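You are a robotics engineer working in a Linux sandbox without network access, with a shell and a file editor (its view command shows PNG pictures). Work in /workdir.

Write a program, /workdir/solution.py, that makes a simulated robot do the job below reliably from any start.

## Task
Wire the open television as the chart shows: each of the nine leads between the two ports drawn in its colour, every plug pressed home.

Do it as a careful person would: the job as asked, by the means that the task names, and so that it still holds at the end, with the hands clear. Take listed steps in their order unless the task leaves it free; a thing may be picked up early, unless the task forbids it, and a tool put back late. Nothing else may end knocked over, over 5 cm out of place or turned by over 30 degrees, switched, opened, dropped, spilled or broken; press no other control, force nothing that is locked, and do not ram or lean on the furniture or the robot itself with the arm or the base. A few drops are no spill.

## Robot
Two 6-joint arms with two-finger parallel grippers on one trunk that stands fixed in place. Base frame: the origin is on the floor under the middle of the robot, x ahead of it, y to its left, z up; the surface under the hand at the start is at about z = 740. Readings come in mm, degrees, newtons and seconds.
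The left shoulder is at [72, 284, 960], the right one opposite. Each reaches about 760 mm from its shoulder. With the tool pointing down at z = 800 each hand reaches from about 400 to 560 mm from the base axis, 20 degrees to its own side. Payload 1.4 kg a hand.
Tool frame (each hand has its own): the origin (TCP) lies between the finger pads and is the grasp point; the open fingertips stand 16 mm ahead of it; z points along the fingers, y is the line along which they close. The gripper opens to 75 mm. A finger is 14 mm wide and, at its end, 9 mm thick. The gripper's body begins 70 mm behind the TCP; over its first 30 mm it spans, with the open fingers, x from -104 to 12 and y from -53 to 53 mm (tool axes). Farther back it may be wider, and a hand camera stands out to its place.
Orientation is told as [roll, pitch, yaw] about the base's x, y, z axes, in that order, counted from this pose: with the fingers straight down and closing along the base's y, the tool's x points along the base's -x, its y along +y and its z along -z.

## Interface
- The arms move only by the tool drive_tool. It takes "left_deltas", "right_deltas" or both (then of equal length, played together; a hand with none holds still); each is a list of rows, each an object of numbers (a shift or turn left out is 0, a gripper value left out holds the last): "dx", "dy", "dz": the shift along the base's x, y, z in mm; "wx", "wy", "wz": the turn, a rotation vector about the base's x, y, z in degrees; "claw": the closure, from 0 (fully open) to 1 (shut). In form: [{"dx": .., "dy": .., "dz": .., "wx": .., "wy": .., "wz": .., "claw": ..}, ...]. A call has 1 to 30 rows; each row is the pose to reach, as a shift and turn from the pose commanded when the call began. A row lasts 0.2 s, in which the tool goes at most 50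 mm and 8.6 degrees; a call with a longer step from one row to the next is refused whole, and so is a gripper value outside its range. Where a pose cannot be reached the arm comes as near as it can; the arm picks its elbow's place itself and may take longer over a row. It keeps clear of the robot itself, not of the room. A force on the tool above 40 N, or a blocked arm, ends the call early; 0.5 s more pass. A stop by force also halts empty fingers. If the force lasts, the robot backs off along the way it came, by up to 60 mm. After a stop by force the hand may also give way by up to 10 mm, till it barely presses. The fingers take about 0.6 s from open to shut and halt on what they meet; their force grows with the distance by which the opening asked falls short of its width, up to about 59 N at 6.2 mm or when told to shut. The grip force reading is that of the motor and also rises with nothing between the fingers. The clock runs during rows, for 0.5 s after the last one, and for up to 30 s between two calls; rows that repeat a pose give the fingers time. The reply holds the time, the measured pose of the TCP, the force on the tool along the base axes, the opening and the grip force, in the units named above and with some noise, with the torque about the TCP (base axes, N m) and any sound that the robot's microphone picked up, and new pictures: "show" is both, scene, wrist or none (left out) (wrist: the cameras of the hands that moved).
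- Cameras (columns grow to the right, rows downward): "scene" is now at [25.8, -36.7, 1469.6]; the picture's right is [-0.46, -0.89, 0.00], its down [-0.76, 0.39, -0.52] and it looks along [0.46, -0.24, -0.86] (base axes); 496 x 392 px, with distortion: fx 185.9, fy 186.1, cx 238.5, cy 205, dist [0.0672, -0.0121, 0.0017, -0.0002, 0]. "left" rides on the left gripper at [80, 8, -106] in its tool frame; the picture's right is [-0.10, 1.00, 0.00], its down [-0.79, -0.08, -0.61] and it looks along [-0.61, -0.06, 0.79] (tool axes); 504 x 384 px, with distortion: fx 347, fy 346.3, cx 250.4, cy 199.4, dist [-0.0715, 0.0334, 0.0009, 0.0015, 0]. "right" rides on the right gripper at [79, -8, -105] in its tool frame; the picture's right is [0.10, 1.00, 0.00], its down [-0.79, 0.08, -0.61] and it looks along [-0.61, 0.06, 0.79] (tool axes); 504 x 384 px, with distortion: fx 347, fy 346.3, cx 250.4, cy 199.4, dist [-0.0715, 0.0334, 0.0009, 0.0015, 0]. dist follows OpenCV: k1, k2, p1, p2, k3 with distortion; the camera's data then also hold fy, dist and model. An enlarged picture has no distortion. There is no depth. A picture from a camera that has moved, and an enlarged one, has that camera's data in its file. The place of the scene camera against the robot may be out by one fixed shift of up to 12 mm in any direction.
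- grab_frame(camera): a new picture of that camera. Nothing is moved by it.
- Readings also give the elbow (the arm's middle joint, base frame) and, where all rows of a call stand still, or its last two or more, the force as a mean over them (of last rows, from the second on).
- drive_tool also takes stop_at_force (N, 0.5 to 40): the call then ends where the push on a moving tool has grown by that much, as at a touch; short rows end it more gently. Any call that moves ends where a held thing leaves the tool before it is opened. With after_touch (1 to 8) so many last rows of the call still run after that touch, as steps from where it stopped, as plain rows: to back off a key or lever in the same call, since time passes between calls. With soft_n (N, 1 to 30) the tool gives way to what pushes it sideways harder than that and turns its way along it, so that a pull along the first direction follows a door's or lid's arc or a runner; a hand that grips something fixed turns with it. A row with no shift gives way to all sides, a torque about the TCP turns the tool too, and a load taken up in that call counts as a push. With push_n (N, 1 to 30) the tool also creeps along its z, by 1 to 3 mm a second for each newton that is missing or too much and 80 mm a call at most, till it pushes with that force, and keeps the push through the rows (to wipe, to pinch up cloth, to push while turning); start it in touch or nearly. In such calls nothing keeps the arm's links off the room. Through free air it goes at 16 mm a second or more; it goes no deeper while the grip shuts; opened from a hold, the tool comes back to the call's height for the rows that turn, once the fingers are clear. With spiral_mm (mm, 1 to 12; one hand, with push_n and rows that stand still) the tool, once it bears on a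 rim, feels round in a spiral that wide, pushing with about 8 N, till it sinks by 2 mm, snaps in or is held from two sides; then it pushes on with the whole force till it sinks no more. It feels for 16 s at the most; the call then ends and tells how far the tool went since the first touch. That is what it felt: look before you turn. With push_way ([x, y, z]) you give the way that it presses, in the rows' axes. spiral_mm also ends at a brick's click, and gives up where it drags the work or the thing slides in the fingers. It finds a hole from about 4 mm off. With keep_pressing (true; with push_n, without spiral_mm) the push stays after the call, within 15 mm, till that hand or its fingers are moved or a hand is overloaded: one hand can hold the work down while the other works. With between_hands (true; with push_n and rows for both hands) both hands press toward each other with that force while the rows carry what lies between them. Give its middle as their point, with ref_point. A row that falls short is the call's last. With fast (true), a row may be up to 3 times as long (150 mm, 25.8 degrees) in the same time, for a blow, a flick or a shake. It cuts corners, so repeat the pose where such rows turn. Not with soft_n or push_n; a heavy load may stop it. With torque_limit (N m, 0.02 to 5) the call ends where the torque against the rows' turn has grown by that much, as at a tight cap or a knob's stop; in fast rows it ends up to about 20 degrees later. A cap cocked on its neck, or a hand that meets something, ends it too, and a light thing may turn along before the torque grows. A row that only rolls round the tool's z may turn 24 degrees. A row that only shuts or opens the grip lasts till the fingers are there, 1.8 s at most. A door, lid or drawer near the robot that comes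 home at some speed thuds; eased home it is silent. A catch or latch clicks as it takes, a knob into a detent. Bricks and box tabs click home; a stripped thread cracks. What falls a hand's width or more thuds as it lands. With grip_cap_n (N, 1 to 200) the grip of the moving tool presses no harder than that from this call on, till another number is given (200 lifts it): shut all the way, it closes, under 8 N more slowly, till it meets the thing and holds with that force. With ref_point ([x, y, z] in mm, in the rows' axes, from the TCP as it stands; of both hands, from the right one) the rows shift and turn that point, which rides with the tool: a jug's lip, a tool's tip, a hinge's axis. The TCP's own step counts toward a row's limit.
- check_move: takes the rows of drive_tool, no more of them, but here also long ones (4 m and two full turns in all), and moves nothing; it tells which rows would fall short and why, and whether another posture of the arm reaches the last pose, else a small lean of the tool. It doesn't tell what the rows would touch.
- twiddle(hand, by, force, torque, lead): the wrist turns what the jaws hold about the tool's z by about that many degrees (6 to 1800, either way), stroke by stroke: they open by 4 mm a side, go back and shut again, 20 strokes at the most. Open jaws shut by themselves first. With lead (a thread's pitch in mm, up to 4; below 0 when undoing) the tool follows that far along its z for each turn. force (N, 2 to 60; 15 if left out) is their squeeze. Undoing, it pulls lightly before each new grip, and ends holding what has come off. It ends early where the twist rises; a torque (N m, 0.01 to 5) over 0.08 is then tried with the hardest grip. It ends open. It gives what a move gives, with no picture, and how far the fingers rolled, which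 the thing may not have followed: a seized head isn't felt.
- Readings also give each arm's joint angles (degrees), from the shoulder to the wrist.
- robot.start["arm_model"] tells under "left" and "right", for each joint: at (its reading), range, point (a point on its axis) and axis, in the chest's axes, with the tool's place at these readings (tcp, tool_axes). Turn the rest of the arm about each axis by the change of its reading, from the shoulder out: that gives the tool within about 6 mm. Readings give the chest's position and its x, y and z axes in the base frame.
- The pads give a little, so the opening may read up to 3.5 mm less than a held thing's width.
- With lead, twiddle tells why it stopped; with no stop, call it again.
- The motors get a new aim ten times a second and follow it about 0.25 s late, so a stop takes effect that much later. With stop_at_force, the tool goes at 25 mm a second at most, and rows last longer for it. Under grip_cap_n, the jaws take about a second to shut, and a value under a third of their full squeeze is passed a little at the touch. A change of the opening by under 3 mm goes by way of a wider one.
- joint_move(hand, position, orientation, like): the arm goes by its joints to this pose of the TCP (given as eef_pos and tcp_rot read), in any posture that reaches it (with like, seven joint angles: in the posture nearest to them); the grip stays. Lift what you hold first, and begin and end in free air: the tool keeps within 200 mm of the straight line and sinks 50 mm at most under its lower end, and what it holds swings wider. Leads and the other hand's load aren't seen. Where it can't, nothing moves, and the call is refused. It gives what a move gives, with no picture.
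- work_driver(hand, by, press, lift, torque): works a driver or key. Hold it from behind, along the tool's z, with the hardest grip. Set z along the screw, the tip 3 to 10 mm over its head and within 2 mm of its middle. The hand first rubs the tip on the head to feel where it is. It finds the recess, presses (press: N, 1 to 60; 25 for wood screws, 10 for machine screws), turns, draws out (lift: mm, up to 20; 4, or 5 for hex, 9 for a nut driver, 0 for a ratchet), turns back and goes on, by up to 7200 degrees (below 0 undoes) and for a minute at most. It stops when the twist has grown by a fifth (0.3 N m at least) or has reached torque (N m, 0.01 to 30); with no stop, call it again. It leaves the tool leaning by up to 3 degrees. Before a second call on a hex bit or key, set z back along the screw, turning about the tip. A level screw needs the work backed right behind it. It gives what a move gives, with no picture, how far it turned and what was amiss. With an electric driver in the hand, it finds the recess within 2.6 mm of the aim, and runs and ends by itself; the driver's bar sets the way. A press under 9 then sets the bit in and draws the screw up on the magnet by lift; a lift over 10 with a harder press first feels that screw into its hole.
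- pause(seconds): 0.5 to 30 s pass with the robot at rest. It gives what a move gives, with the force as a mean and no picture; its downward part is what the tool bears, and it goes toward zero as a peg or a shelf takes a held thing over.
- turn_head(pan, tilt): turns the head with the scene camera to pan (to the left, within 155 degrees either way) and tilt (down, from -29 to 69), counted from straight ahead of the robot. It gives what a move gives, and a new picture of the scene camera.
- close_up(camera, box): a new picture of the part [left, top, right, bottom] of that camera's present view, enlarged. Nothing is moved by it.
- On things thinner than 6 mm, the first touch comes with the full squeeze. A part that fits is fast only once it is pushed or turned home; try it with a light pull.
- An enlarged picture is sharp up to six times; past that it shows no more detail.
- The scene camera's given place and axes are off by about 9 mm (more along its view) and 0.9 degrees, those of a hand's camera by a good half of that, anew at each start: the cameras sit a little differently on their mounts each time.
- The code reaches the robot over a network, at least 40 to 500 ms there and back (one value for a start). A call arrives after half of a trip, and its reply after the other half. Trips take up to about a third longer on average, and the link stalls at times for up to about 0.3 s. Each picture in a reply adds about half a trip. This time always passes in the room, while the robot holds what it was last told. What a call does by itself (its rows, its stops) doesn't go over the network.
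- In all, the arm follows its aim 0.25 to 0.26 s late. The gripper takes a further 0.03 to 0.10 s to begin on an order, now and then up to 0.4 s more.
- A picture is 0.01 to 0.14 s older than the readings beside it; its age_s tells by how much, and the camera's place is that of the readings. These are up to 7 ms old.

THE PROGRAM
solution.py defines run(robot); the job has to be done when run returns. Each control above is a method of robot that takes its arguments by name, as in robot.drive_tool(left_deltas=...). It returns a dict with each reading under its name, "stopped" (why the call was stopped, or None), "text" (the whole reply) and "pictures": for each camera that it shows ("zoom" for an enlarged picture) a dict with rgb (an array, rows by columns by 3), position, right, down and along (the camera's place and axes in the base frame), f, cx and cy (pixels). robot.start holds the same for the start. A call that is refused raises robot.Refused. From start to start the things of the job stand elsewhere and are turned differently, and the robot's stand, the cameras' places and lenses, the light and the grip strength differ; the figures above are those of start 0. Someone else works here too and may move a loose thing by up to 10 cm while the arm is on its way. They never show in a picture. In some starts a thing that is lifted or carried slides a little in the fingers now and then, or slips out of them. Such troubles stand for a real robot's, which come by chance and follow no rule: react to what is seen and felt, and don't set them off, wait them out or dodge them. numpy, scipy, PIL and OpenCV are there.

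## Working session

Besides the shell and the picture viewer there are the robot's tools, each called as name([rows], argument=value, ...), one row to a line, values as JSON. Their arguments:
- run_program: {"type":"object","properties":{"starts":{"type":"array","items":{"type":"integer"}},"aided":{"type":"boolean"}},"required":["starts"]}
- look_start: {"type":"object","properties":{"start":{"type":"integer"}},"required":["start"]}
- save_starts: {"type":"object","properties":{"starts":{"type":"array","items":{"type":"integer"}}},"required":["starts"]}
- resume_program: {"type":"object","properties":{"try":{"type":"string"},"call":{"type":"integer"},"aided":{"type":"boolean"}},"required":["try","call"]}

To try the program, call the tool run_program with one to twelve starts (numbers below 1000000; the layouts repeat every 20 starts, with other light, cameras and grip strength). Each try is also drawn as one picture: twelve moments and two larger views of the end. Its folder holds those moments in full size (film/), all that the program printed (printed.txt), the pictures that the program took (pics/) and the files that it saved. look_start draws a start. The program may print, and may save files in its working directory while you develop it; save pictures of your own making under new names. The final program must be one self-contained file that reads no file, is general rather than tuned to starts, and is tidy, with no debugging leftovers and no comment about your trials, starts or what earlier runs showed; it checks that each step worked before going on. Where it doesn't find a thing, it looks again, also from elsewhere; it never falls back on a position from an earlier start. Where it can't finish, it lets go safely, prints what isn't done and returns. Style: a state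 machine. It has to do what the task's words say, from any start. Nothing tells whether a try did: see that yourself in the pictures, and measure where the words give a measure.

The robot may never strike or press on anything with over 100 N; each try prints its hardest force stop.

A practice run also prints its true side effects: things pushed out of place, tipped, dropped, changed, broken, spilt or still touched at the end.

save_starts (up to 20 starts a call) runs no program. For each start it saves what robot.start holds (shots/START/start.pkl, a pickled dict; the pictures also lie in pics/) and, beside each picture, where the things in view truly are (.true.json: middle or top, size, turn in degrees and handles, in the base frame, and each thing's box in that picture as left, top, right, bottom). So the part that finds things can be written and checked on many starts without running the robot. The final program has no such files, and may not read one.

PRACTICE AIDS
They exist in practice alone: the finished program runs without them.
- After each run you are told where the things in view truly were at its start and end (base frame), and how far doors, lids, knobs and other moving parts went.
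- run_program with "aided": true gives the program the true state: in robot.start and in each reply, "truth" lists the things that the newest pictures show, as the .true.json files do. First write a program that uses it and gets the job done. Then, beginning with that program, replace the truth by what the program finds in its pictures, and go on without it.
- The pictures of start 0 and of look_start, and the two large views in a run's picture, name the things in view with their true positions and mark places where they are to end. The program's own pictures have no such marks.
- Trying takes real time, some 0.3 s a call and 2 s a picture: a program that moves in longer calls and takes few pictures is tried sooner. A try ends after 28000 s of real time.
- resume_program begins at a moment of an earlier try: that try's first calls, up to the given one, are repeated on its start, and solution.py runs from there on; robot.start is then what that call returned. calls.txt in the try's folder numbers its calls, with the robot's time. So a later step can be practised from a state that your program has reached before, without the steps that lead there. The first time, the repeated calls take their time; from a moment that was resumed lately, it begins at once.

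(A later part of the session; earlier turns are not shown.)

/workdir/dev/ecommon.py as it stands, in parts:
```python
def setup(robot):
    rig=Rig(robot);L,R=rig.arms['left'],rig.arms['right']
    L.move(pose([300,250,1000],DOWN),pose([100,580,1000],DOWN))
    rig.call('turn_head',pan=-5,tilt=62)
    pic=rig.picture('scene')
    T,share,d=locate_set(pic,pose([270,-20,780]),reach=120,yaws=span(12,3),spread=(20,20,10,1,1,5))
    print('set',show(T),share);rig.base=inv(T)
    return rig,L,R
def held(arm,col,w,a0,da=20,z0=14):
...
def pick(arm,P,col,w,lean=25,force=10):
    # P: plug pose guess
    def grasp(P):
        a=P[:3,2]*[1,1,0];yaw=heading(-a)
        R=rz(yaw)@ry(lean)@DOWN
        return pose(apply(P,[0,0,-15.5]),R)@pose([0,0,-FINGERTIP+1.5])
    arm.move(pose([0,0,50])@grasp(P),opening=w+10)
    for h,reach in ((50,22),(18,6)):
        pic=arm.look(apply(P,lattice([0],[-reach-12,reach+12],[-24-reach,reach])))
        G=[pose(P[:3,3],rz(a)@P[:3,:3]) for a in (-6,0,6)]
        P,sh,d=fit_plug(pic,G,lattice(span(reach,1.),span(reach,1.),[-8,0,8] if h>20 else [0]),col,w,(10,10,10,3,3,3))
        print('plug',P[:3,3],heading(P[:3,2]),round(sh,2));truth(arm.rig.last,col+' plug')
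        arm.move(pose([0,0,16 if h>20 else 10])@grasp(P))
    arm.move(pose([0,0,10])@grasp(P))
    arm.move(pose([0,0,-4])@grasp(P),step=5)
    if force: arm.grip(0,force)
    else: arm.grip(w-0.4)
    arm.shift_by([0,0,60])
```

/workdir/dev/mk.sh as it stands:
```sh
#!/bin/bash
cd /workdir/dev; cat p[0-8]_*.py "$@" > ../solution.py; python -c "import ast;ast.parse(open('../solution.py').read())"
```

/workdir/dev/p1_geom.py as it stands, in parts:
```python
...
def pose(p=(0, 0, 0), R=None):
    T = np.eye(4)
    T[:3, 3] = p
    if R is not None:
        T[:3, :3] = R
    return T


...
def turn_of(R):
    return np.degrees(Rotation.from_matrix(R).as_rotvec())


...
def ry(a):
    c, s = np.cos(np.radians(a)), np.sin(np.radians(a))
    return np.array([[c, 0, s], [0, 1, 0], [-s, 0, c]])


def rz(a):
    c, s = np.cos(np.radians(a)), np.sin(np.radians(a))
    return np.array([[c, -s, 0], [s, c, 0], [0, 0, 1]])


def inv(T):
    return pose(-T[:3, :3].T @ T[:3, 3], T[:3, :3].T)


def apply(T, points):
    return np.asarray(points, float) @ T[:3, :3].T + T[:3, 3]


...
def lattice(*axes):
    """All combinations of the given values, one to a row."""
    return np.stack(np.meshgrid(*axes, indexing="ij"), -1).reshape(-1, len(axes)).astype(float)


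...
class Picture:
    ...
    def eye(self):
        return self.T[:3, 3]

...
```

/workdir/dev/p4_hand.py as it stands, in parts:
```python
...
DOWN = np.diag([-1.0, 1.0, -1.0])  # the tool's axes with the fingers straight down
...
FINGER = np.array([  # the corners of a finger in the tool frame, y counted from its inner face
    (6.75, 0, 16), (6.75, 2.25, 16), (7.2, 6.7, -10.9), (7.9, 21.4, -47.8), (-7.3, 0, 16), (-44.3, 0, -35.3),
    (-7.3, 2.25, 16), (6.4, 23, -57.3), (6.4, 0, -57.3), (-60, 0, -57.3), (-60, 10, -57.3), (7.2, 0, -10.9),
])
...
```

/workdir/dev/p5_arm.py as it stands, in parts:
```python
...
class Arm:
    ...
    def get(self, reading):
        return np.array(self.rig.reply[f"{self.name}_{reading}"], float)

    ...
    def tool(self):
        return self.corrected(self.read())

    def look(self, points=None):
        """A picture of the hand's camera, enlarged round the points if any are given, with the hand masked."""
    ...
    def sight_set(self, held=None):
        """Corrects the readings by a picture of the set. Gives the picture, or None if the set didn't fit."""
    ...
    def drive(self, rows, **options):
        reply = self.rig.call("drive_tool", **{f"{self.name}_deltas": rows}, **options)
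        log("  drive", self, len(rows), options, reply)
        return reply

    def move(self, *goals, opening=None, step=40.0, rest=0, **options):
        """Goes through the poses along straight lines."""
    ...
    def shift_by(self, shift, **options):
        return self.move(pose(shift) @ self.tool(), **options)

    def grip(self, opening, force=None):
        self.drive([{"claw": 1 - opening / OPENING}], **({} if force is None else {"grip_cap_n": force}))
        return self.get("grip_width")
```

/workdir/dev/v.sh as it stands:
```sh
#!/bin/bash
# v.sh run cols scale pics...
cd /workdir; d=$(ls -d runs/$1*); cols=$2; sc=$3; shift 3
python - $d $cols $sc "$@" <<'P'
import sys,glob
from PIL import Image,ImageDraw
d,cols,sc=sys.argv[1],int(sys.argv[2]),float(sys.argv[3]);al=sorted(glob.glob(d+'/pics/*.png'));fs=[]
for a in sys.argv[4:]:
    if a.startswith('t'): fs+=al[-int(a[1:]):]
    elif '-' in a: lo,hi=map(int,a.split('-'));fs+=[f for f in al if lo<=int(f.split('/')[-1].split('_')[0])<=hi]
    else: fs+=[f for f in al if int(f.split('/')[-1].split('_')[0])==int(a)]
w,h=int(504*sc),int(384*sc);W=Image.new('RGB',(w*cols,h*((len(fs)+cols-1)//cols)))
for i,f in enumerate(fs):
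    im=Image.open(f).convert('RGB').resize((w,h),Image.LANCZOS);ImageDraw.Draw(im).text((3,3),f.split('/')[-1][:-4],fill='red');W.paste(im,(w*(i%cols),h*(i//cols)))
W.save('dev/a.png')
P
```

run_program(starts=[0], aided=true)

```text
start 0: the program ran to its end; ended at 86 s after 61 calls; force stops 0; side effects: none; picture: runs/015_start0/film.png
truly, at the start (base frame, mm): yellow lead middle [388.0, -165.0, 746.0]; yellow plug middle [275.0, -165.0, 748.0], turned -90.0 degrees; yellow plug middle [501.0, -165.0, 748.0], turned -90.0 degrees; blue lead middle [388.0, -200.0, 746.0]; blue plug middle [275.0, -200.0, 748.0], turned -90.0 degrees; blue plug middle [501.0, -200.0, 748.0], turned -90.0 degrees; brown lead middle [388.0, -235.0, 746.0]; brown plug middle [275.0, -235.0, 748.0], turned -90.0 degrees; brown plug middle [501.0, -235.0, 748.0], turned -90.0 degrees; green lead middle [388.0, -270.0, 746.0]; green plug middle [275.0, -270.0, 748.0], turned -90.0 degrees; green plug middle [501.0, -270.0, 748.0], turned -90.0 degrees; white lead middle [388.0, -305.0, 746.0]; white plug middle [275.0, -305.0, 748.0], turned -90.0 degrees; white plug middle [501.0, -305.0, 748.0], turned -90.0 degrees; pink lead middle [388.0, -340.0, 746.0]
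truly, at the end (base frame, mm): yellow lead middle [388.0, -164.0, 746.0]; yellow plug middle [275.0, -163.0, 748.0], turned -90.0 degrees; yellow plug middle [501.0, -164.0, 748.0], turned -90.0 degrees; blue lead middle [391.0, -198.0, 747.0]; blue plug middle [278.0, -199.0, 748.0], turned -90.0 degrees; blue plug middle [504.0, -198.0, 748.0], turned -90.0 degrees; brown lead middle [396.0, -234.0, 753.0]; brown plug middle [286.0, -236.0, 773.0], turned -89.0 degrees; green lead middle [388.0, -269.0, 746.0]; green plug middle [275.0, -268.0, 748.0], turned -90.0 degrees; white lead middle [388.0, -304.0, 746.0]; white plug middle [275.0, -304.0, 748.0], turned -90.0 degrees; white plug middle [501.0, -304.0, 748.0], turned -90.0 degrees; pink lead middle [388.0, -339.0, 746.0]; pink plug middle [275.0, -338.0, 748.0], turned -90.0 degrees; pink plug middle [501.0, -339.0, 748.0], turned -90.0 degrees
2 -229.6    7.5    0.2  -24.7   -0.4] F [ 2.9 -0.3 -1.5] w 13.9 1.1 
   truth [([349.0, -247.0, 777.0], -88.0, 42), ([522.0, -232.0, 755.0], -90.0, 34)]
held: body [-2.1  0.8 20.7] tip [11.2  0.5 28.4] rot [ 1.5 59.8  0.1] 0.79 world [  90.9 -229.   -23.1   -1.    35.1   -0.7]
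  r t=64 n=4 [  89.8 -230.4   -7.7    0.3  -25.1   -0.5] F [-1.4 -0.2  0.4] w 13.9 1.3 
  r t=66 n=8 [  90.  -230.5  -15.2    0.3  -25.1   -0.4] F [ 0.4 -0.4  1.1] w 13.9 1.6 
   truth [([350.0, -246.0, 755.0], -88.0, 41), ([522.0, -232.0, 755.0], -90.0, 31)]
held: body [-1.8  0.7 20.1] tip [11.5  0.4 28. ] rot [ 1.5 59.3 -0.4] 0.76 world [  91.5 -229.9  -45.4   -1.    34.2   -0.2]
  r t=69 n=8 [  93.8 -229.5  -22.9    0.4  -25.9   -0.4] F [-0.1 -0.3  1.9] w 13.9 1.1 
   truth [([353.0, -246.0, 751.0], -88.0, 62), ([524.0, -232.0, 756.0], -90.0, 20)]
held: body [-9.3  1.2 28.4] tip [ 6.1  1.5 30.7] rot [ 0.3 81.5  2.1] 0.61 world [ 101.7 -227.8  -53.1    0.8   55.5   -2.1]
  r t=72 n=8 [  94.8 -229.8  -25.2    0.4  -26.2   -0.4] F [-3.1 -0.8  7.7] w 13.9 1.7 
   truth [([353.0, -246.0, 750.0], -88.0, 68), ([525.0, -232.0, 756.0], -90.0, 17)]
held: body [-3.6  0.5 19.1] tip [11.8  0.3 18. ] rot [-0.4 94.4 -1.3] 0.62 world [  92.1 -229.3  -46.5    0.7   68.1    1.3]
  r t=75 n=8 [  94.9 -229.8  -25.2    0.4  -26.2   -0.4] F [-2.6  0.7  9.5] w 13.9 1.0 
   truth [([354.0, -246.0, 750.0], -88.0, 68), ([525.0, -232.0, 756.0], -90.0, 17)]
held: body [-2.9  1.2 18. ] tip [12.5  0.8 16.7] rot [ 0.4 94.8 -2.1] 0.62 world [  91.  -228.8  -45.7   -0.2   68.6    1.8]
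  r t=78 n=8 [  95.  -229.9  -25.4    0.3  -26.2   -0.5] F [-4.1 -0.4 11.3] w 13.9 1.2 
   truth [([354.0, -246.0, 750.0], -88.0, 68), ([525.0, -232.0, 756.0], -90.0, 17)]
held: body [-3.6  0.5 19.1] tip [11.9  0.4 17.9] rot [ 0.1 94.5 -0.8] 0.58 world [  92.2 -229.4  -46.6    0.4   68.3    0.6]
  r t=81 n=8 [  95.1 -229.8  -25.5    0.3  -26.2   -0.5] F [-4.4 -0.9 14.8] w 13.9 1.1 
   truth [([354.0, -246.0, 750.0], -88.0, 68), ([525.0, -232.0, 756.0], -90.0, 14)]
held: body [-3.1  1.3 18.3] tip [12.3  0.8 17.1] rot [ 0.8 94.7 -1.6] 0.58 world [  91.6 -228.8  -46.2   -0.5   68.5    1.2]
  r t=82 n=1 [  85.6 -232.3  -15.4    0.   -24.3   -0.4] F [-0.5  1.  -3.1] w 13.9 1.5 
  r t=84 n=5 [  30.9 -219.5   -0.8   -0.1    8.8   -0. ] F [-4.2 -0.2  0.7] w 13.9 1.2 
  r t=85 n=1 [  31.3 -218.6   -0.7    0.     9.     0.1] F [-0.5 -0.2 -0.1] w 29.9 0.1 
  r t=86 n=2 [  30.8 -219.6   41.8   -0.1    9.6    0. ] F [ 0.3  0.3 -1.2] w 29.9 0.0
```

```bash
cd /workdir; tail -n +10 runs/015_start0/printed.txt | head -n 58| cut -c1-130 | grep -v "^held" | sed 's/, (5[0-9][0-9].*//; s/, (\[[45][0-9][0-9].*//'
```

```text
   truth [([275.0, -200.0, 748.0], -90.0, 90)
  r t=15 n=1 [  23.7 -185.8  -17.5   -0.1   25.7    0. ] F [-1.3 -0.5  1.3] w 28.2 0.0 
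  r t=16 n=1 [  26.3 -184.7  -19.2   -0.1   24.9   -0. ] F [0.8 0.  0.1] w 28.2 0.1 
  r t=17 n=3 [  27.9 -183.1  -22.8   -0.    24.4    0. ] F [-0.7 -1.5  4.2] w 28.2 0.4 
  r t=19 n=1 [  27.2 -184.4  -22.6   -0.3   24.8   -0.5] F [ 0.4 -0.6  4.5] w 17.2 6.1 
  r t=20 n=2 [  26.7 -184.5   27.7   -0.2   24.9   -0.4] F [ 1.7  1.2 -1.4] w 17.2 6.4 
  r t=22 n=7 [  89.6 -195.4    5.9    0.2  -24.4   -0.3] F [ 1.2  1.  -0.1] w 17.2 6.8 
   truth [([348.0, -212.0, 775.0], -88.0, 42)
  r t=25 n=4 [  91.2 -194.6   -7.4    0.4  -25.    -0.2] F [0.8 0.6 1. ] w 17.2 6.8 
  r t=27 n=8 [  91.3 -194.4  -16.     0.3  -25.    -0.2] F [ 0.3 -0.2  1.1] w 17.2 5.8 
   truth [([350.0, -211.0, 754.0], -88.0, 41)
  r t=30 n=8 [  93.2 -193.9  -17.8    0.3  -25.5   -0.2] F [-1.  -1.1  3.4] w 17.5 5.6 
   truth [([351.0, -211.0, 753.0], -88.0, 47)
  r t=33 n=8 [  97.2 -193.7  -23.9    0.4  -26.5   -0.3] F [ 0.2 -0.2  3.2] w 17.6 5.3 
   truth [([354.0, -211.0, 750.0], -88.0, 67)
  r t=36 n=8 [  97.7 -193.8  -25.2    0.3  -26.7   -0.4] F [-2.6 -0.3  8.6] w 17.6 4.5 
   truth [([354.0, -211.0, 750.0], -88.0, 70)
  r t=39 n=8 [  97.7 -193.4  -25.3    0.3  -26.7   -0.2] F [-4.3 -1.  13.3] w 17.6 4.5 
   truth [([354.0, -211.0, 750.0], -88.0, 70)
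  r t=42 n=8 [  97.8 -193.4  -25.4    0.3  -26.8   -0.2] F [-5.4 -1.6 13.1] w 17.6 4.8 
   truth [([354.0, -211.0, 750.0], -88.0, 70)
  r t=43 n=1 [  86.8 -196.6  -15.9   -0.3  -24.5    0.1] F [ 1.1 -0.2 -2.7] w 17.6 4.7 
  r t=45 n=5 [  29.5 -182.3   -1.     0.4    8.8    0. ] F [-1.5 -1.   0.6] w 17.6 4.7 
  r t=46 n=1 [  29.8 -182.5   -1.     0.3    8.9    0. ] F [-1.2 -0.4  0.4] w 29.9 0.1 
  r t=47 n=2 [  27.2 -182.4   39.5    0.1    9.5    0.1] F [ 0.9 -0.6 -0.2] w 29.9 0.0 
  r t=48 n=3 [  23.9 -214.7   26.9    0.2   24.4   -1.6] F [-2.5  0.7  0.8] w 23.7 0.0 
plug [   1.1 -217.9  -38.3] -179.9523990230581 0.82
   truth [([275.0, -235.0, 748.0], -90.0, 90)
  r t=50 n=1 [  25.4 -216.9   -7.8    0.4   25.3   -0. ] F [-0.9 -0.2  1.1] w 23.7 0.1 
plug [   2.8 -218.1  -38. ] 179.88202264876026 0.83
   truth [([275.0, -235.0, 748.0], -90.0, 90)
  r t=51 n=1 [  23.  -218.7  -16.5    0.1   25.2   -0.1] F [ 0.7 -0.1  0.8] w 23.7 0.1 
  r t=52 n=1 [  24.  -218.3  -17.6    0.1   25.3   -0.1] F [-1.5  0.7  0.6] w 23.7 0.1 
  r t=53 n=3 [  26.  -218.8  -22.5   -0.2   24.6   -0.1] F [-1.1  0.2  5.7] w 23.7 0.0 
  r t=59 n=1 [  25.8 -219.8  -22.3   -0.4   24.7    0. ] F [-0.2 -0.7  4.7] w 13.9 1.7 
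  r t=60 n=2 [  24.3 -219.1   25.    -0.4   24.8    0.1] F [ 0.1 -0.2 -0.5] w 13.9 1.4 
  r t=62 n=7 [  89.2 -229.6    7.5    0.2  -24.7   -0.4] F [ 2.9 -0.3 -1.5] w 13.9 1.1 
   truth [([349.0, -247.0, 777.0], -88.0, 42)
  r t=64 n=4 [  89.8 -230.4   -7.7    0.3  -25.1   -0.5] F [-1.4 -0.2  0.4] w 13.9 1.3 
  r t=66 n=8 [  90.  -230.5  -15.2    0.3  -25.1   -0.4] F [ 0.4 -0.4  1.1] w 13.9 1.6 
   truth [([350.0, -246.0, 755.0], -88.0, 41)
  r t=69 n=8 [  93.8 -229.5  -22.9    0.4  -25.9   -0.4] F [-0.1 -0.3  1.9] w 13.9 1.1 
   truth [([353.0, -246.0, 751.0], -88.0, 62)
  r t=72 n=8 [  94.8 -229.8  -25.2    0.4  -26.2   -0.4] F [-3.1 -0.8  7.7] w 13.9 1.7 
   truth [([353.0, -246.0, 750.0], -88.0, 68)
  r t=75 n=8 [  94.9 -229.8  -25.2    0.4  -26.2   -0.4] F [-2.6  0.7  9.5] w 13.9 1.0 
   truth [([354.0, -246.0, 750.0], -88.0, 68)
```

```bash
cd /workdir/dev; cat > e11.py <<'E'
def run(robot):
    rig,L,R=setup(robot)
    R.move(pose([100,0,110],DOWN));R.sight_set()
    col,w='yellow',11
    P=inv(pose([256,-20,788],rz(1.3)))@pose([262,-165,748],ry(-90))
    pick(R,P,col,w,lean=30,force=2)
    H=held(R,col,w,60)
    S=np.array([70,52,0.])
    S=np.array([70,6,0.])
    lean=ry(-25)@DOWN
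    def tip_at(p,Rm): return pose(np.array(p)-Rm@H[:3,3],Rm)
    R.move(pose([60,-60,90],lean),tip_at(S+[12,0,30],lean));R.sight_set(H)
    H=held(R,col,w,60)
    R.move(tip_at(S+[13,0,8],lean));R.sight_set(H)
    R.move(tip_at(S+[13,0,-2],lean))
    R.move(tip_at(S+[13,0,-10],lean),step=3)
    a=60
    for k in range(9):
        z=(R.tool()@H)[2,3]
        R.shift_by([-4,0,np.clip(-9-z,-2,2)],step=2)
        H=held(R,col,w,a);a=turn_of(H[:3,:3])[1]
    R.shift_by([20,0,0]);R.shift_by([0,0,25])
    H=held(R,col,w,a)
E
sed -i 's/opening=w+10/opening=w+8/' ecommon.py; ./mk.sh ecommon.py e11.py
```

```text
(no output)
```

run_program(starts=[0], aided=true)

```text
start 0: the program ran to its end; ended at 44 s after 43 calls; force stops 0; side effects: tw yellow a is still touched; tw yellow lead is still touched; picture: runs/016_start0/film.png
truly, at the start (base frame, mm): yellow lead middle [388.0, -165.0, 746.0]; yellow plug middle [275.0, -165.0, 748.0], turned -90.0 degrees; yellow plug middle [501.0, -165.0, 748.0], turned -90.0 degrees; blue lead middle [388.0, -200.0, 746.0]; blue plug middle [275.0, -200.0, 748.0], turned -90.0 degrees; blue plug middle [501.0, -200.0, 748.0], turned -90.0 degrees; brown lead middle [388.0, -235.0, 746.0]; brown plug middle [275.0, -235.0, 748.0], turned -90.0 degrees; brown plug middle [501.0, -235.0, 748.0], turned -90.0 degrees; green lead middle [388.0, -270.0, 746.0]; green plug middle [275.0, -270.0, 748.0], turned -90.0 degrees; green plug middle [501.0, -270.0, 748.0], turned -90.0 degrees; white lead middle [388.0, -305.0, 746.0]; white plug middle [275.0, -305.0, 748.0], turned -90.0 degrees; white plug middle [501.0, -305.0, 748.0], turned -90.0 degrees; pink lead middle [388.0, -340.0, 746.0]
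truly, at the end (base frame, mm): yellow lead middle [390.0, -61.0, 811.0]; yellow plug middle [335.0, -14.0, 816.0], turned -89.0 degrees; yellow plug middle [445.0, -139.0, 758.0], turned -169.0 degrees; blue lead middle [388.0, -200.0, 746.0]; blue plug middle [275.0, -199.0, 748.0], turned -90.0 degrees; blue plug middle [501.0, -200.0, 748.0], turned -90.0 degrees; brown lead middle [388.0, -235.0, 746.0]; brown plug middle [275.0, -235.0, 748.0], turned -90.0 degrees; brown plug middle [501.0, -235.0, 748.0], turned -90.0 degrees; green lead middle [388.0, -270.0, 746.0]; green plug middle [275.0, -270.0, 748.0], turned -90.0 degrees; white lead middle [388.0, -305.0, 746.0]; white plug middle [275.0, -305.0, 748.0], turned -90.0 degrees; white plug middle [501.0, -305.0, 748.0], turned -90.0 degrees; pink lead middle [388.0, -340.0, 746.0]; pink plug middle [275.0, -340.0, 748.0], turned -90.0 degrees
8), ([457.0, -157.0, 751.0], -169.0, 61)]
held: body [-3.3  1.1 20. ] tip [11.5  0.8 24.5] rot [ 0.7 73.2 -1.2] 0.53 world [79.   7.9 -8.5 -0.6 47.2  0.7]
  r t=31 n=3 [ 75.4   7.9  18.4   0.2 -26.4  -0.6] F [1.5 0.9 2.1] w 11.0 3.5 
   truth [([340.0, -11.0, 787.0], -90.0, 38), ([457.0, -157.0, 751.0], -169.0, 61)]
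held: body [-7.8  1.2 25.5] tip [ 4.4  0.7 34.9] rot [ 1.  52.3 -1.9] 0.67 world [ 87.    8.7 -14.9  -1.   25.9   1.2]
  r t=32 n=3 [ 74.3   8.1  18.9   0.1 -26.8  -0.9] F [ 3.1  1.4 -0.2] w 11.0 3.9 
   truth [([339.0, -11.0, 788.0], -90.0, 37), ([457.0, -157.0, 751.0], -169.0, 61)]
held: body [-8.6  1.3 26.6] tip [ 3.2  1.  36.6] rot [ 0.8 49.6 -1.1] 0.68 world [ 88.    9.1 -15.3  -0.5  22.8   0.1]
  r t=34 n=3 [ 71.1   7.9  21.1   0.1 -27.1  -0.9] F [ 2.   0.2 -0.7] w 11.0 3.7 
   truth [([338.0, -12.0, 790.0], -90.0, 27), ([457.0, -155.0, 751.0], -162.0, 61)]
held: body [-10.2   1.4  28.8] tip [ 1.   1.2 39.6] rot [ 0.3 46.  -1. ] 0.67 world [ 88.3   9.1 -14.6  -0.1  18.9   0.1]
  r t=36 n=3 [ 67.5   7.8  22.1   0.3 -27.1  -0.9] F [2.5 1.2 0.6] w 11.0 3.4 
   truth [([336.0, -12.0, 791.0], -89.0, 15), ([455.0, -152.0, 752.0], -159.0, 61)]
held: body [-12.6   1.5  31.7] tip [-0.9  1.2 41.9] rot [ 0.3 49.  -1.5] 0.83 world [ 87.4   9.1 -14.8  -0.   21.9   0.7]
  r t=38 n=3 [ 63.2   7.3  23.2   0.2 -26.9  -0.8] F [ 2.5  0.9 -0.8] w 11.0 3.8 
   truth [([333.0, -12.0, 793.0], -89.0, 2), ([453.0, -149.0, 753.0], -163.0, 59)]
held: body [-13.1   1.4  31.5] tip [ 1.   1.1 37.9] rot [ 0.1 65.6 -2.2] 0.69 world [ 79.4   8.5 -11.1   0.1  38.7   1.4]
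  r t=40 n=3 [ 59.2   8.1  26.1   0.2 -27.1  -1. ] F [ 2.4  0.7 -2.1] w 10.8 4.1 
   truth [([332.0, -12.0, 796.0], -89.0, 10), ([452.0, -143.0, 755.0], -158.0, 57)]
held: body [-10.1   1.1  21.4] tip [ 1.8  0.9 31.3] rot [ 0.6 50.3 -1. ] 0.6 world [71.8  9.  -2.6 -0.2 23.2  0. ]
  r t=41 n=3 [ 54.6   8.4  23.5  -0.1 -27.   -0.8] F [3.4 2.3 0.3] w 10.8 3.9 
   truth [([329.0, -12.0, 796.0], -90.0, 26), ([450.0, -139.0, 756.0], -161.0, 57)]
held: body [-9.8  0.9 16.1] tip [ 3.3  1.2 24.3] rot [-1.  58.1 -0. ] 0.53 world [62.7  9.5  0.4  1.3 31.1 -0.5]
  r t=43 n=1 [ 62.1   6.4  21.5   0.  -25.5  -0.1] F [-3.4 -5.2 -0.6] w 10.5 3.8 
  r t=44 n=1 [ 63.3   3.9  43.8  -0.7 -24.9  -0.2] F [-1.6 -1.2 -1.8] w 10.5 3.9 
   truth [([335.0, -14.0, 815.0], -89.0, 24), ([445.0, -139.0, 758.0], -168.0, 55)]
held: body [-6.   1.  14.7] tip [ 9.5  0.9 15.1] rot [ 0.6 88.3  0. ] 0.45 world [61.1  4.7 26.  -0.9 63.4 -0.8]
```

```bash
cd /workdir; tail -n +12 runs/016_start0/printed.txt | head -n 24| cut -c1-130 | sed 's/, (\[[45][0-9][0-9].*//'; dev/v.sh 016 5 0.55 t10
```

```text
  r t=15 n=1 [  26.2 -147.6  -17.2   -0.4   30.1    1. ] F [-0.7 -0.7  1.6] w 19.2 0.1 
  r t=16 n=3 [  26.  -146.7  -18.4   -0.3   30.4    1.1] F [-0.5 -1.7  6.7] w 19.2 0.1 
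  r t=18 n=1 [  25.6 -144.9  -18.3    0.5   30.7    0.8] F [1.1 0.  6.6] w 11.0 3.0 
  r t=18 n=2 [  26.2 -146.4   25.     0.2   30.     0.9] F [ 1.9 -0.1 -1.2] w 11.0 3.6 
   truth [([276.0, -165.0, 791.0], -90.0, 89)
held: body [-4.8  1.  21.7] tip [ 8.5  0.5 29.7] rot [ 1.4 58.9 -1.4] 0.76 world [   4.  -146.     3.6   -1.4   88.8    2.8]
  r t=22 n=10 [ 76.9   1.   62.8  -0.4 -24.7   0. ] F [-1.9 -4.   0.4] w 11.0 3.2 
sight [ 4.6 -1.7  0.1 -0.2  0.  -0.9] 0.9 [0.2 0.1 0.2 0.1 0.1 0.1]
   truth [([337.0, -19.0, 829.0], -89.0, 37)
held: body [-3.6  0.9 19.6] tip [ 9.7  0.3 27.6] rot [ 1.9 59.  -1.9] 0.68 world [75.4 -0.7 31.7 -3.  34.4  2. ]
  r t=24 n=1 [ 81.9  10.4  39.1   0.5 -25.7  -0. ] F [-1.2 -3.   1.5] w 11.0 3.3 
sight [ 0.  -0.2 -0.4  0.   0.  -0. ] 0.85 [0.2 0.1 0.2 0.1 0.1 0.1]
  r t=25 n=1 [ 80.2   5.8  27.7  -0.3 -24.9  -0.1] F [-2.4 -4.   0.2] w 11.0 2.9 
  r t=26 n=3 [ 81.6   7.   21.    0.  -25.2  -0.1] F [-0.4  0.6  1.1] w 11.0 3.3 
  r t=27 n=3 [ 79.1   6.5  19.   -0.1 -25.1  -0. ] F [0.9 1.  0.7] w 11.0 3.0 
   truth [([343.0, -12.0, 788.0], -90.0, 37)
held: body [-1.2  1.  17.3] tip [14.   0.6 20.6] rot [ 0.9 77.8 -1.3] 0.53 world [75.2  7.1 -5.6 -1.2 52.7  1. ]
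  r t=29 n=3 [ 78.6   7.1  18.5   0.  -26.   -0.4] F [1.9 1.3 1. ] w 11.0 3.2 
   truth [([343.0, -12.0, 787.0], -90.0, 38)
held: body [-3.3  1.1 20. ] tip [11.5  0.8 24.5] rot [ 0.7 73.2 -1.2] 0.53 world [79.   7.9 -8.5 -0.6 47.2  0.7]
  r t=31 n=3 [ 75.4   7.9  18.4   0.2 -26.4  -0.6] F [1.5 0.9 2.1] w 11.0 3.5 
   truth [([340.0, -11.0, 787.0], -90.0, 38)
held: body [-7.8  1.2 25.5] tip [ 4.4  0.7 34.9] rot [ 1.  52.3 -1.9] 0.67 world [ 87.    8.7 -14.9  -1.   25.9   1.2]
  r t=32 n=3 [ 74.3   8.1  18.9   0.1 -26.8  -0.9] F [ 3.1  1.4 -0.2] w 11.0 3.9 
```

View /workdir/dev/a.png

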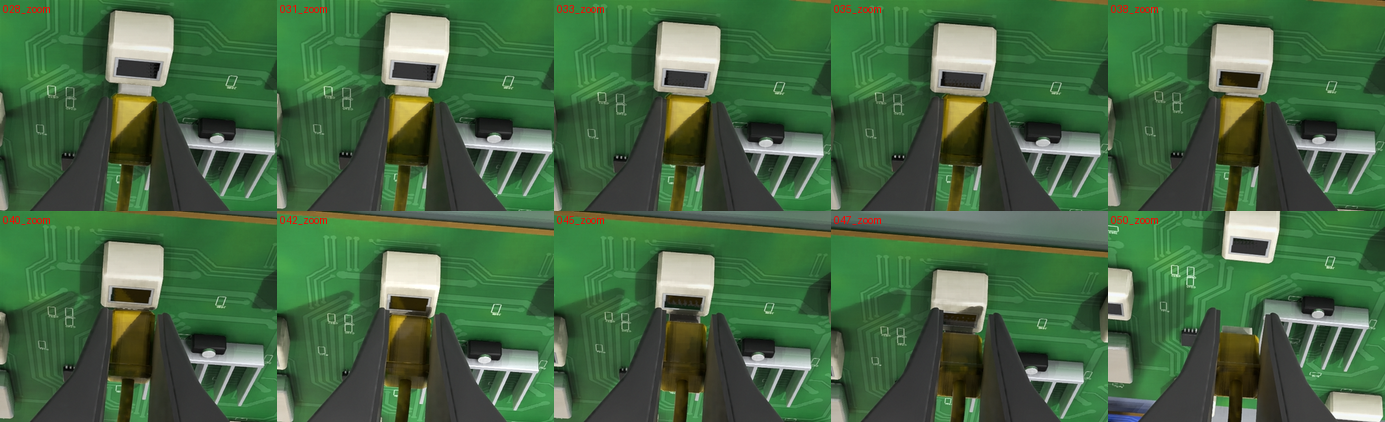

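```bash
cd /workdir/dev; cat >> ecommon.py <<'E'
def tr(rig,col):
    ts=[t for t in rig.last.get('truth',[]) if t['name']==col+' plug']
    return min(ts,key=lambda t:t['centre'][0]) if ts else None
def zoomhand(arm):
    return arm.look(apply(arm.tool(),lattice([-20,16],[-16,16],[2,40])))
E
cat > e12.py <<'E'
def run(robot):
    rig,L,R=setup(robot)
    R.move(pose([100,0,110],DOWN));R.sight_set()
    col,w='yellow',11
    P=inv(pose([256,-20,788],rz(1.3)))@pose([262,-165,748],ry(-90))
    pick(R,P,col,w,lean=25,force=2)
    H=held(R,col,w,60)
    S=np.array([70,52,0.])
    lean=ry(-20)@DOWN
    def tip_at(p,Rm): return pose(np.array(p)-Rm@H[:3,3],Rm)
    R.move(pose([60,-60,90],lean),tip_at(S+[12,0,30],lean));R.sight_set(H)
    R.move(tip_at(S+[13,0,8],lean));R.sight_set(H)
    R.move(tip_at(S+[13,0,-2],lean))
    R.move(tip_at(S+[13,0,-9],lean),step=3)
    R.shift_by([-8,0,0],step=2)
    for k in range(12):
        zoomhand(R);t=tr(rig,col);print(t['centre'],t['tilt'])
        if t['tilt']<5: break
        R.shift_by([-min(4,t['tilt']/4),0,0.5],step=2)
    F=R.tool()
    R.shift_by([8,0,0]);R.grip(0,200)
    zoomhand(R);print(tr(rig,col))
    R.shift_by([0,0,22]);zoomhand(R);print(tr(rig,col))
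    G=pose([-11,0,16],np.eye(3))@pose(F[:3,3],lean)
    G[1,3]=52-0.3
    for k in range(3): R.move(G)
    R.sight_set(H);R.move(G);zoomhand(R);print(tr(rig,col))
    r=R.drive([{}]*2,push_n=15,push_way=[0,0,-1],spiral_mm=4);print(r['text'])
    zoomhand(R);print(tr(rig,col))
    r=R.drive([{}]*6,push_n=25,push_way=[0,0,-1]);print(r['text'][-300:])
    zoomhand(R);print(tr(rig,col))
    R.grip(25);R.shift_by([0,0,30]);zoomhand(R);print(tr(rig,col))
    R.look()
E
./mk.sh ecommon.py e12.py
```

```text
(no output)
```

run_program(starts=[0], aided=true)

```text
start 0: the program ran to its end; ended at 80 s after 65 calls; force stops 0; side effects: none; picture: runs/017_start0/film.png
truly, at the start (base frame, mm): yellow lead middle [388.0, -165.0, 746.0]; yellow plug middle [275.0, -165.0, 748.0], turned -90.0 degrees; yellow plug middle [501.0, -165.0, 748.0], turned -90.0 degrees; blue lead middle [388.0, -200.0, 746.0]; blue plug middle [275.0, -200.0, 748.0], turned -90.0 degrees; blue plug middle [501.0, -200.0, 748.0], turned -90.0 degrees; brown lead middle [388.0, -235.0, 746.0]; brown plug middle [275.0, -235.0, 748.0], turned -90.0 degrees; brown plug middle [501.0, -235.0, 748.0], turned -90.0 degrees; green lead middle [388.0, -270.0, 746.0]; green plug middle [275.0, -270.0, 748.0], turned -90.0 degrees; green plug middle [501.0, -270.0, 748.0], turned -90.0 degrees; white lead middle [388.0, -305.0, 746.0]; white plug middle [275.0, -305.0, 748.0], turned -90.0 degrees; white plug middle [501.0, -305.0, 748.0], turned -90.0 degrees; pink lead middle [388.0, -340.0, 746.0]
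truly, at the end (base frame, mm): yellow lead middle [355.0, -11.0, 780.0]; yellow plug middle [255.0, 25.0, 778.0], turned -75.0 degrees; yellow plug middle [443.0, -78.0, 782.0], turned -146.0 degrees; blue lead middle [388.0, -201.0, 746.0]; blue plug middle [275.0, -201.0, 748.0], turned -90.0 degrees; blue plug middle [501.0, -201.0, 748.0], turned -90.0 degrees; brown lead middle [388.0, -236.0, 746.0]; brown plug middle [275.0, -236.0, 748.0], turned -90.0 degrees; brown plug middle [501.0, -236.0, 748.0], turned -90.0 degrees; green lead middle [388.0, -271.0, 746.0]; green plug middle [275.0, -271.0, 748.0], turned -90.0 degrees; white lead middle [388.0, -306.0, 746.0]; white plug middle [275.0, -306.0, 748.0], turned -90.0 degrees; white plug middle [501.0, -306.0, 748.0], turned -90.0 degrees; pink lead middle [388.0, -341.0, 746.0]; pink plug middle [501.0, -341.0, 748.0], turned -90.0 degrees
 [11.0, 9.0, 24.0], 'yaw': -88.0, 'tilt': 50, 'foot_top_z': [805.0, 828.0]}
  r t=76 n=2 [  3.8  56.4  14.9   8.1 -20.6  -0.6] F [-0.2 -0.7  7.2] w 9.4 49.0 right hand out of reach, approached as far as the arm can: row 2 (row 2: the arm would meet the robot's body; short by 0.0 mm and 0.0 degrees) | the right tool went since the first touch: [0.4, -12.6,
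clock: 76.4
left_eef_pos: [99.2, 580.6, 1001.5]
left_tcp_rot: [0.4, 0.3, -0.1]
left_force: [0.2, 0.0, 0.4]
left_mean force: [0.04, -0.65, -0.22]
left_torque: [0.01, 0.02, 0.02]
left_grip_width: 75.0
left_grip_force: 0.0
left_joint angles: [-73.3, 4.3, 0.0, 95.3, 80.1, 90.4, -73.3]
left_elbow: [70.6, 339.3, 1222.3]
right_eef_pos: [259.0, 41.6, 804.7]
right_tcp_rot: [7.6, -21.3, -0.3]
right_force: [-0.2, -0.7, 7.2]
right_mean force: [-0.19, -0.45, 7.6]
right_torque: [0.08, 0.01, -0.02]
right_grip_width: 9.4
right_grip_force: 49.0
right_joint angles: [60.6, 27.4, 0.0, 112.7, 22.4, 104.5, 57.2]
right_elbow: [128.6, -174.2, 1193.4]
right hand out of reach, approached as far as the arm can: row 2 (row 2: the arm would meet the robot's body; short by 0.0 mm and 0.0 degrees)
right joints allow a turn about the tool's z of: [60.0, 0.0]
the right tool went since the first touch: [0.4, -12.6, -10.1]
chest position: [0.2, 0.1, 959.9]
chest axes: [[1.0, 0.0, 0.0001], [0.0, 1.0, 0.0], [-0.0001, 0.0, 1.0]]
head pan, tilt: [-5.0, 62.0]
{'name': 'yellow plug', 'centre': [261.0, 41.0, 786.0], 'size': [11.0, 9.0, 24.0], 'yaw': -88.0, 'tilt': 48, 'foot_top_z': [774.0, 798.0]}
  r t=78 n=6 [  3.8  56.3  14.9   8.1 -20.6  -0.6] F [ 0.4 -0.5  5.6] w 9.4 48.9 right hand out of reach, approached as far as the arm can: row 1 (row 1: the arm would meet the robot's body; short by 0.0 mm and 0.0 degrees)
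s far as the arm can: row 1 (row 1: the arm would meet the robot's body; short by 0.0 mm and 0.0 degrees)
right joints allow a turn about the tool's z of: [60.0, 0.0]
chest position: [0.2, 0.1, 959.9]
chest axes: [[1.0, 0.0, 0.0001], [0.0, 1.0, 0.0], [-0.0001, 0.0, 1.0]]
head pan, tilt: [-5.0, 62.0]
{'name': 'yellow plug', 'centre': [261.0, 41.0, 786.0], 'size': [11.0, 9.0, 24.0], 'yaw': -88.0, 'tilt': 48, 'foot_top_z': [774.0, 798.0]}
  r t=79 n=1 [  3.7  52.   14.2   7.1 -20.2  -0.2] F [ 0.3 -1.   7.6] w 24.8 0.1 
  r t=80 n=1 [ -6.1  36.3  24.3   3.3 -17.9   0.5] F [-0.5 -2.2 -0.5] w 24.8 0.1 
{'name': 'yellow plug', 'centre': [256.0, 26.0, 779.0], 'size': [11.0, 9.0, 24.0], 'yaw': -74.0, 'tilt': 68, 'foot_top_z': [769.0, 790.0]}
```

```bash
cd /workdir; tail -n +12 runs/017_start0/printed.txt | head -n 48| cut -c1-330 | sed 's/, (\[[45][0-9][0-9].*//'; dev/v.sh 017 4 0.7 t8
```

```text
  r t=15 n=1 [  27.4 -148.9  -19.1    0.    24.8   -0. ] F [ 3.   0.3 -1.1] w 19.0 0.0 
  r t=17 n=3 [  27.  -148.4  -20.7    0.1   25.1   -0.1] F [-1.9 -1.   7.4] w 19.4 0.1 
  r t=18 n=1 [  26.3 -145.9  -20.4    0.7   25.4   -0.1] F [-1.1 -0.5  6.3] w 10.7 3.0 
  r t=19 n=2 [  27.6 -147.7   25.8    0.3   25.1   -0.1] F [ 1.2  0.5 -2. ] w 10.6 3.2 
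   truth [([276.0, -165.0, 794.0], -90.0, 90)
held: body [-5.7  1.  24.3] tip [ 6.4  0.5 33.9] rot [ 1.3 51.7 -1.7] 0.7 world [   7.4 -147.    -2.1   -0.6   76.8    2.1]
  r t=22 n=10 [ 76.3  47.7  64.9  -0.3 -20.2   0.1] F [-2.  -3.2 -0.6] w 10.6 2.9 
sight [ 5.1 -1.2  0.8  0.2  0.2 -0.8] 0.86 [0.2 0.1 0.2 0.1 0.1 0.1]
  r t=23 n=1 [ 77.3  52.5  42.   -0.5 -19.9   0.1] F [-4.1 -4.2  0.1] w 10.6 3.8 
sight [ 0.5  0.2 -0.5 -0.   0.  -0.1] 0.85 [0.2 0.1 0.2 0.1 0.1 0.1]
  r t=24 n=1 [ 78.4  54.3  34.9   0.5 -20.4  -0.2] F [-2.1 -2.3 -0.3] w 10.6 3.4 
  r t=26 n=4 [ 77.9  53.   27.7   0.2 -20.2  -0.1] F [0.  1.3 0.5] w 10.6 3.1 
  r t=28 n=5 [ 75.3  54.3  27.5   0.8 -21.   -0.4] F [1.6 0.9 0.4] w 10.5 3.7 
[336.0, 35.0, 797.0] 47
  r t=29 n=3 [ 71.9  54.5  27.3   0.7 -21.1  -0.4] F [0.9 0.5 2.3] w 10.7 4.1 
[332.0, 35.0, 796.0] 47
  r t=30 n=3 [ 67.7  54.8  27.7   0.8 -21.1  -0.5] F [1.5 1.6 1.6] w 10.7 3.2 
[328.0, 35.0, 797.0] 47
  r t=32 n=3 [ 62.3  54.9  27.1   0.6 -21.   -0.3] F [0.7 1.2 1.2] w 10.7 3.9 
[322.0, 35.0, 796.0] 47
  r t=34 n=3 [ 57.4  52.4  25.2   0.1 -20.5  -0.1] F [1.3 0.7 0.2] w 10.7 3.5 
[317.0, 33.0, 794.0] 47
  r t=35 n=3 [ 51.2  49.7  23.4  -0.3 -20.2  -0. ] F [ 3.3  3.6 -1.1] w 10.7 3.1 
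[311.0, 29.0, 792.0] 48
  r t=36 n=3 [ 47.1  49.4  24.2  -0.3 -20.1  -0. ] F [-0.3 -2.1  0.1] w 10.7 3.2 
[306.0, 29.0, 793.0] 48
  r t=38 n=3 [ 42.3  50.4  25.1  -0.2 -20.    0.1] F [ 1.1  1.4 -0.2] w 10.7 3.7 
[302.0, 30.0, 794.0] 48
  r t=39 n=3 [ 38.2  50.6  24.5  -0.3 -19.8  -0. ] F [ 2.   2.  -0.2] w 10.7 3.5 
[298.0, 30.0, 794.0] 48
  r t=41 n=3 [ 33.9  49.7  26.   -0.3 -19.8  -0. ] F [ 0.7 -0.4 -1.6] w 10.7 3.0 
[293.0, 29.0, 795.0] 48
  r t=42 n=3 [ 29.7  49.9  26.   -0.4 -19.9   0.1] F [ 0.2  1.6 -0.8] w 10.7 3.5 
[289.0, 29.0, 795.0] 48
  r t=44 n=3 [ 25.5  49.8  26.8  -0.3 -19.9  -0. ] F [ 1.8 -0.7  0.9] w 10.7 3.5 
[285.0, 29.0, 796.0] 48
  r t=45 n=3 [ 22.8  50.   27.6  -0.3 -19.9  -0. ] F [ 1.3  0.9 -0.4] w 10.7 3.4 
  r t=46 n=1 [ 27.7  49.7  29.6  -0.2 -20.1  -0.1] F [-0.9 -1.5  0.5] w 10.7 3.3 
  r t=47 n=1 [ 28.7  50.5  30.4  -0.4 -20.   -0.2] F [-0.7 -1.7 -0.3] w 9.4 49.6 
{'name': 'yellow plug', 'centre': [287.0, 30.0, 800.0], 'size': [11.0, 9.0, 24.0], 'yaw': -90.0, 'tilt': 48, 'foot_top_z': [788.0, 811.0]}
  r t=48 n=1 [ 27.5  46.9  46.6  -1.  -19.6  -0.1] F [ 1.   0.  -2.2] w 9.4 49.2 
{'name': 'yellow plug', 'centre': [286.0, 27.0, 815.0], 'size': [11.0, 9.0, 24.0], 'yaw': -90.0, 'tilt': 48, 'foot_top_z': [804.0, 827.0]}
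  r t=50 n=1 [ 19.6  47.9  45.5  -0.8 -20.6  -0.2] F [ 1.9  0.  -0.7] w 9.4 49.0 
  r t=50 n=1 [ 13.7  47.3  42.6  -1.4 -20.6  -0.1] F [ 2.9 -1.7 -0.2] w 9.4 49.2 
  r t=51 n=1 [ 13.3  48.5  43.5  -1.  -20.7  -0.2] F [ 3.4 -1.8 -1.2] w 9.4 48.9 
sight [-2.1 -3.1  0.4  0.8 -0.2  0.1] 0.76 [0.3 0.1 0.3 0.1 0.1 0.1]
  r t=52 n=1 [  2.2  66.6  47.2   3.5 -18.3   0.5] F [ 2.7  5.  -1.2] w 9.4 48.8 
{'name': 'yellow plug', 'centre': [259.0, 50.0, 816.0], 'size': [11.0, 9.0, 24.0], 'yaw': -88.0, 'tilt': 50, 'foot_top_z': [805.0, 828.0]}
```

View /workdir/dev/a.png

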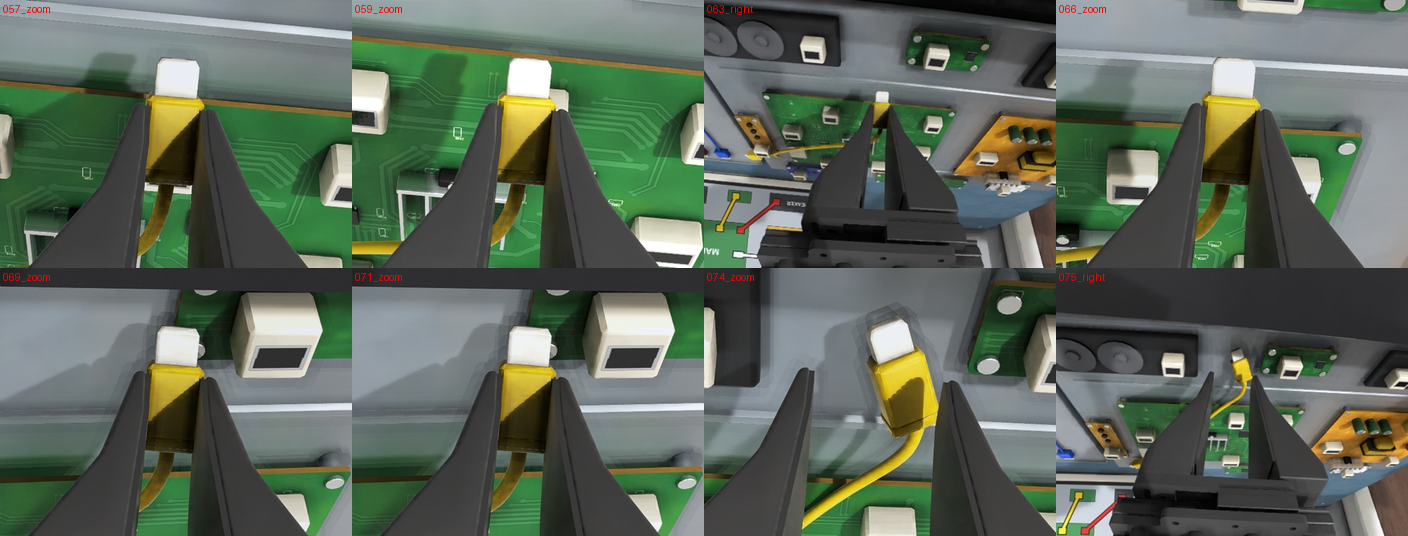

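```bash
cd /workdir/dev; cat > e13.py <<'E'
def run(robot):
    rig,L,R=setup(robot)
    R.move(pose([100,0,110],DOWN));R.sight_set()
    R.grip(4)
    for lean in (-30,-15,0,15,25,35):
        Rm=ry(lean)@DOWN
        G=pose([88,-16,-11.5],Rm)@pose([0,0,-16])
        R.move(pose([0,0,25])@G);R.sight_set()
        R.move(pose([0,0,12])@G)
        R.move(pose([0,0,-12])@G,step=5)
        R.sight_set();T=R.tool()
        print('TOUCH',lean,'tcp above board',round(T[2,3]+11.5,1),'model',round(T[2,3]-apply(T,FINGER)[:,2].min(),1),R.get('force'))
        R.shift_by([0,0,35])
E
./mk.sh ecommon.py e13.py
```

```text
(no output)
```

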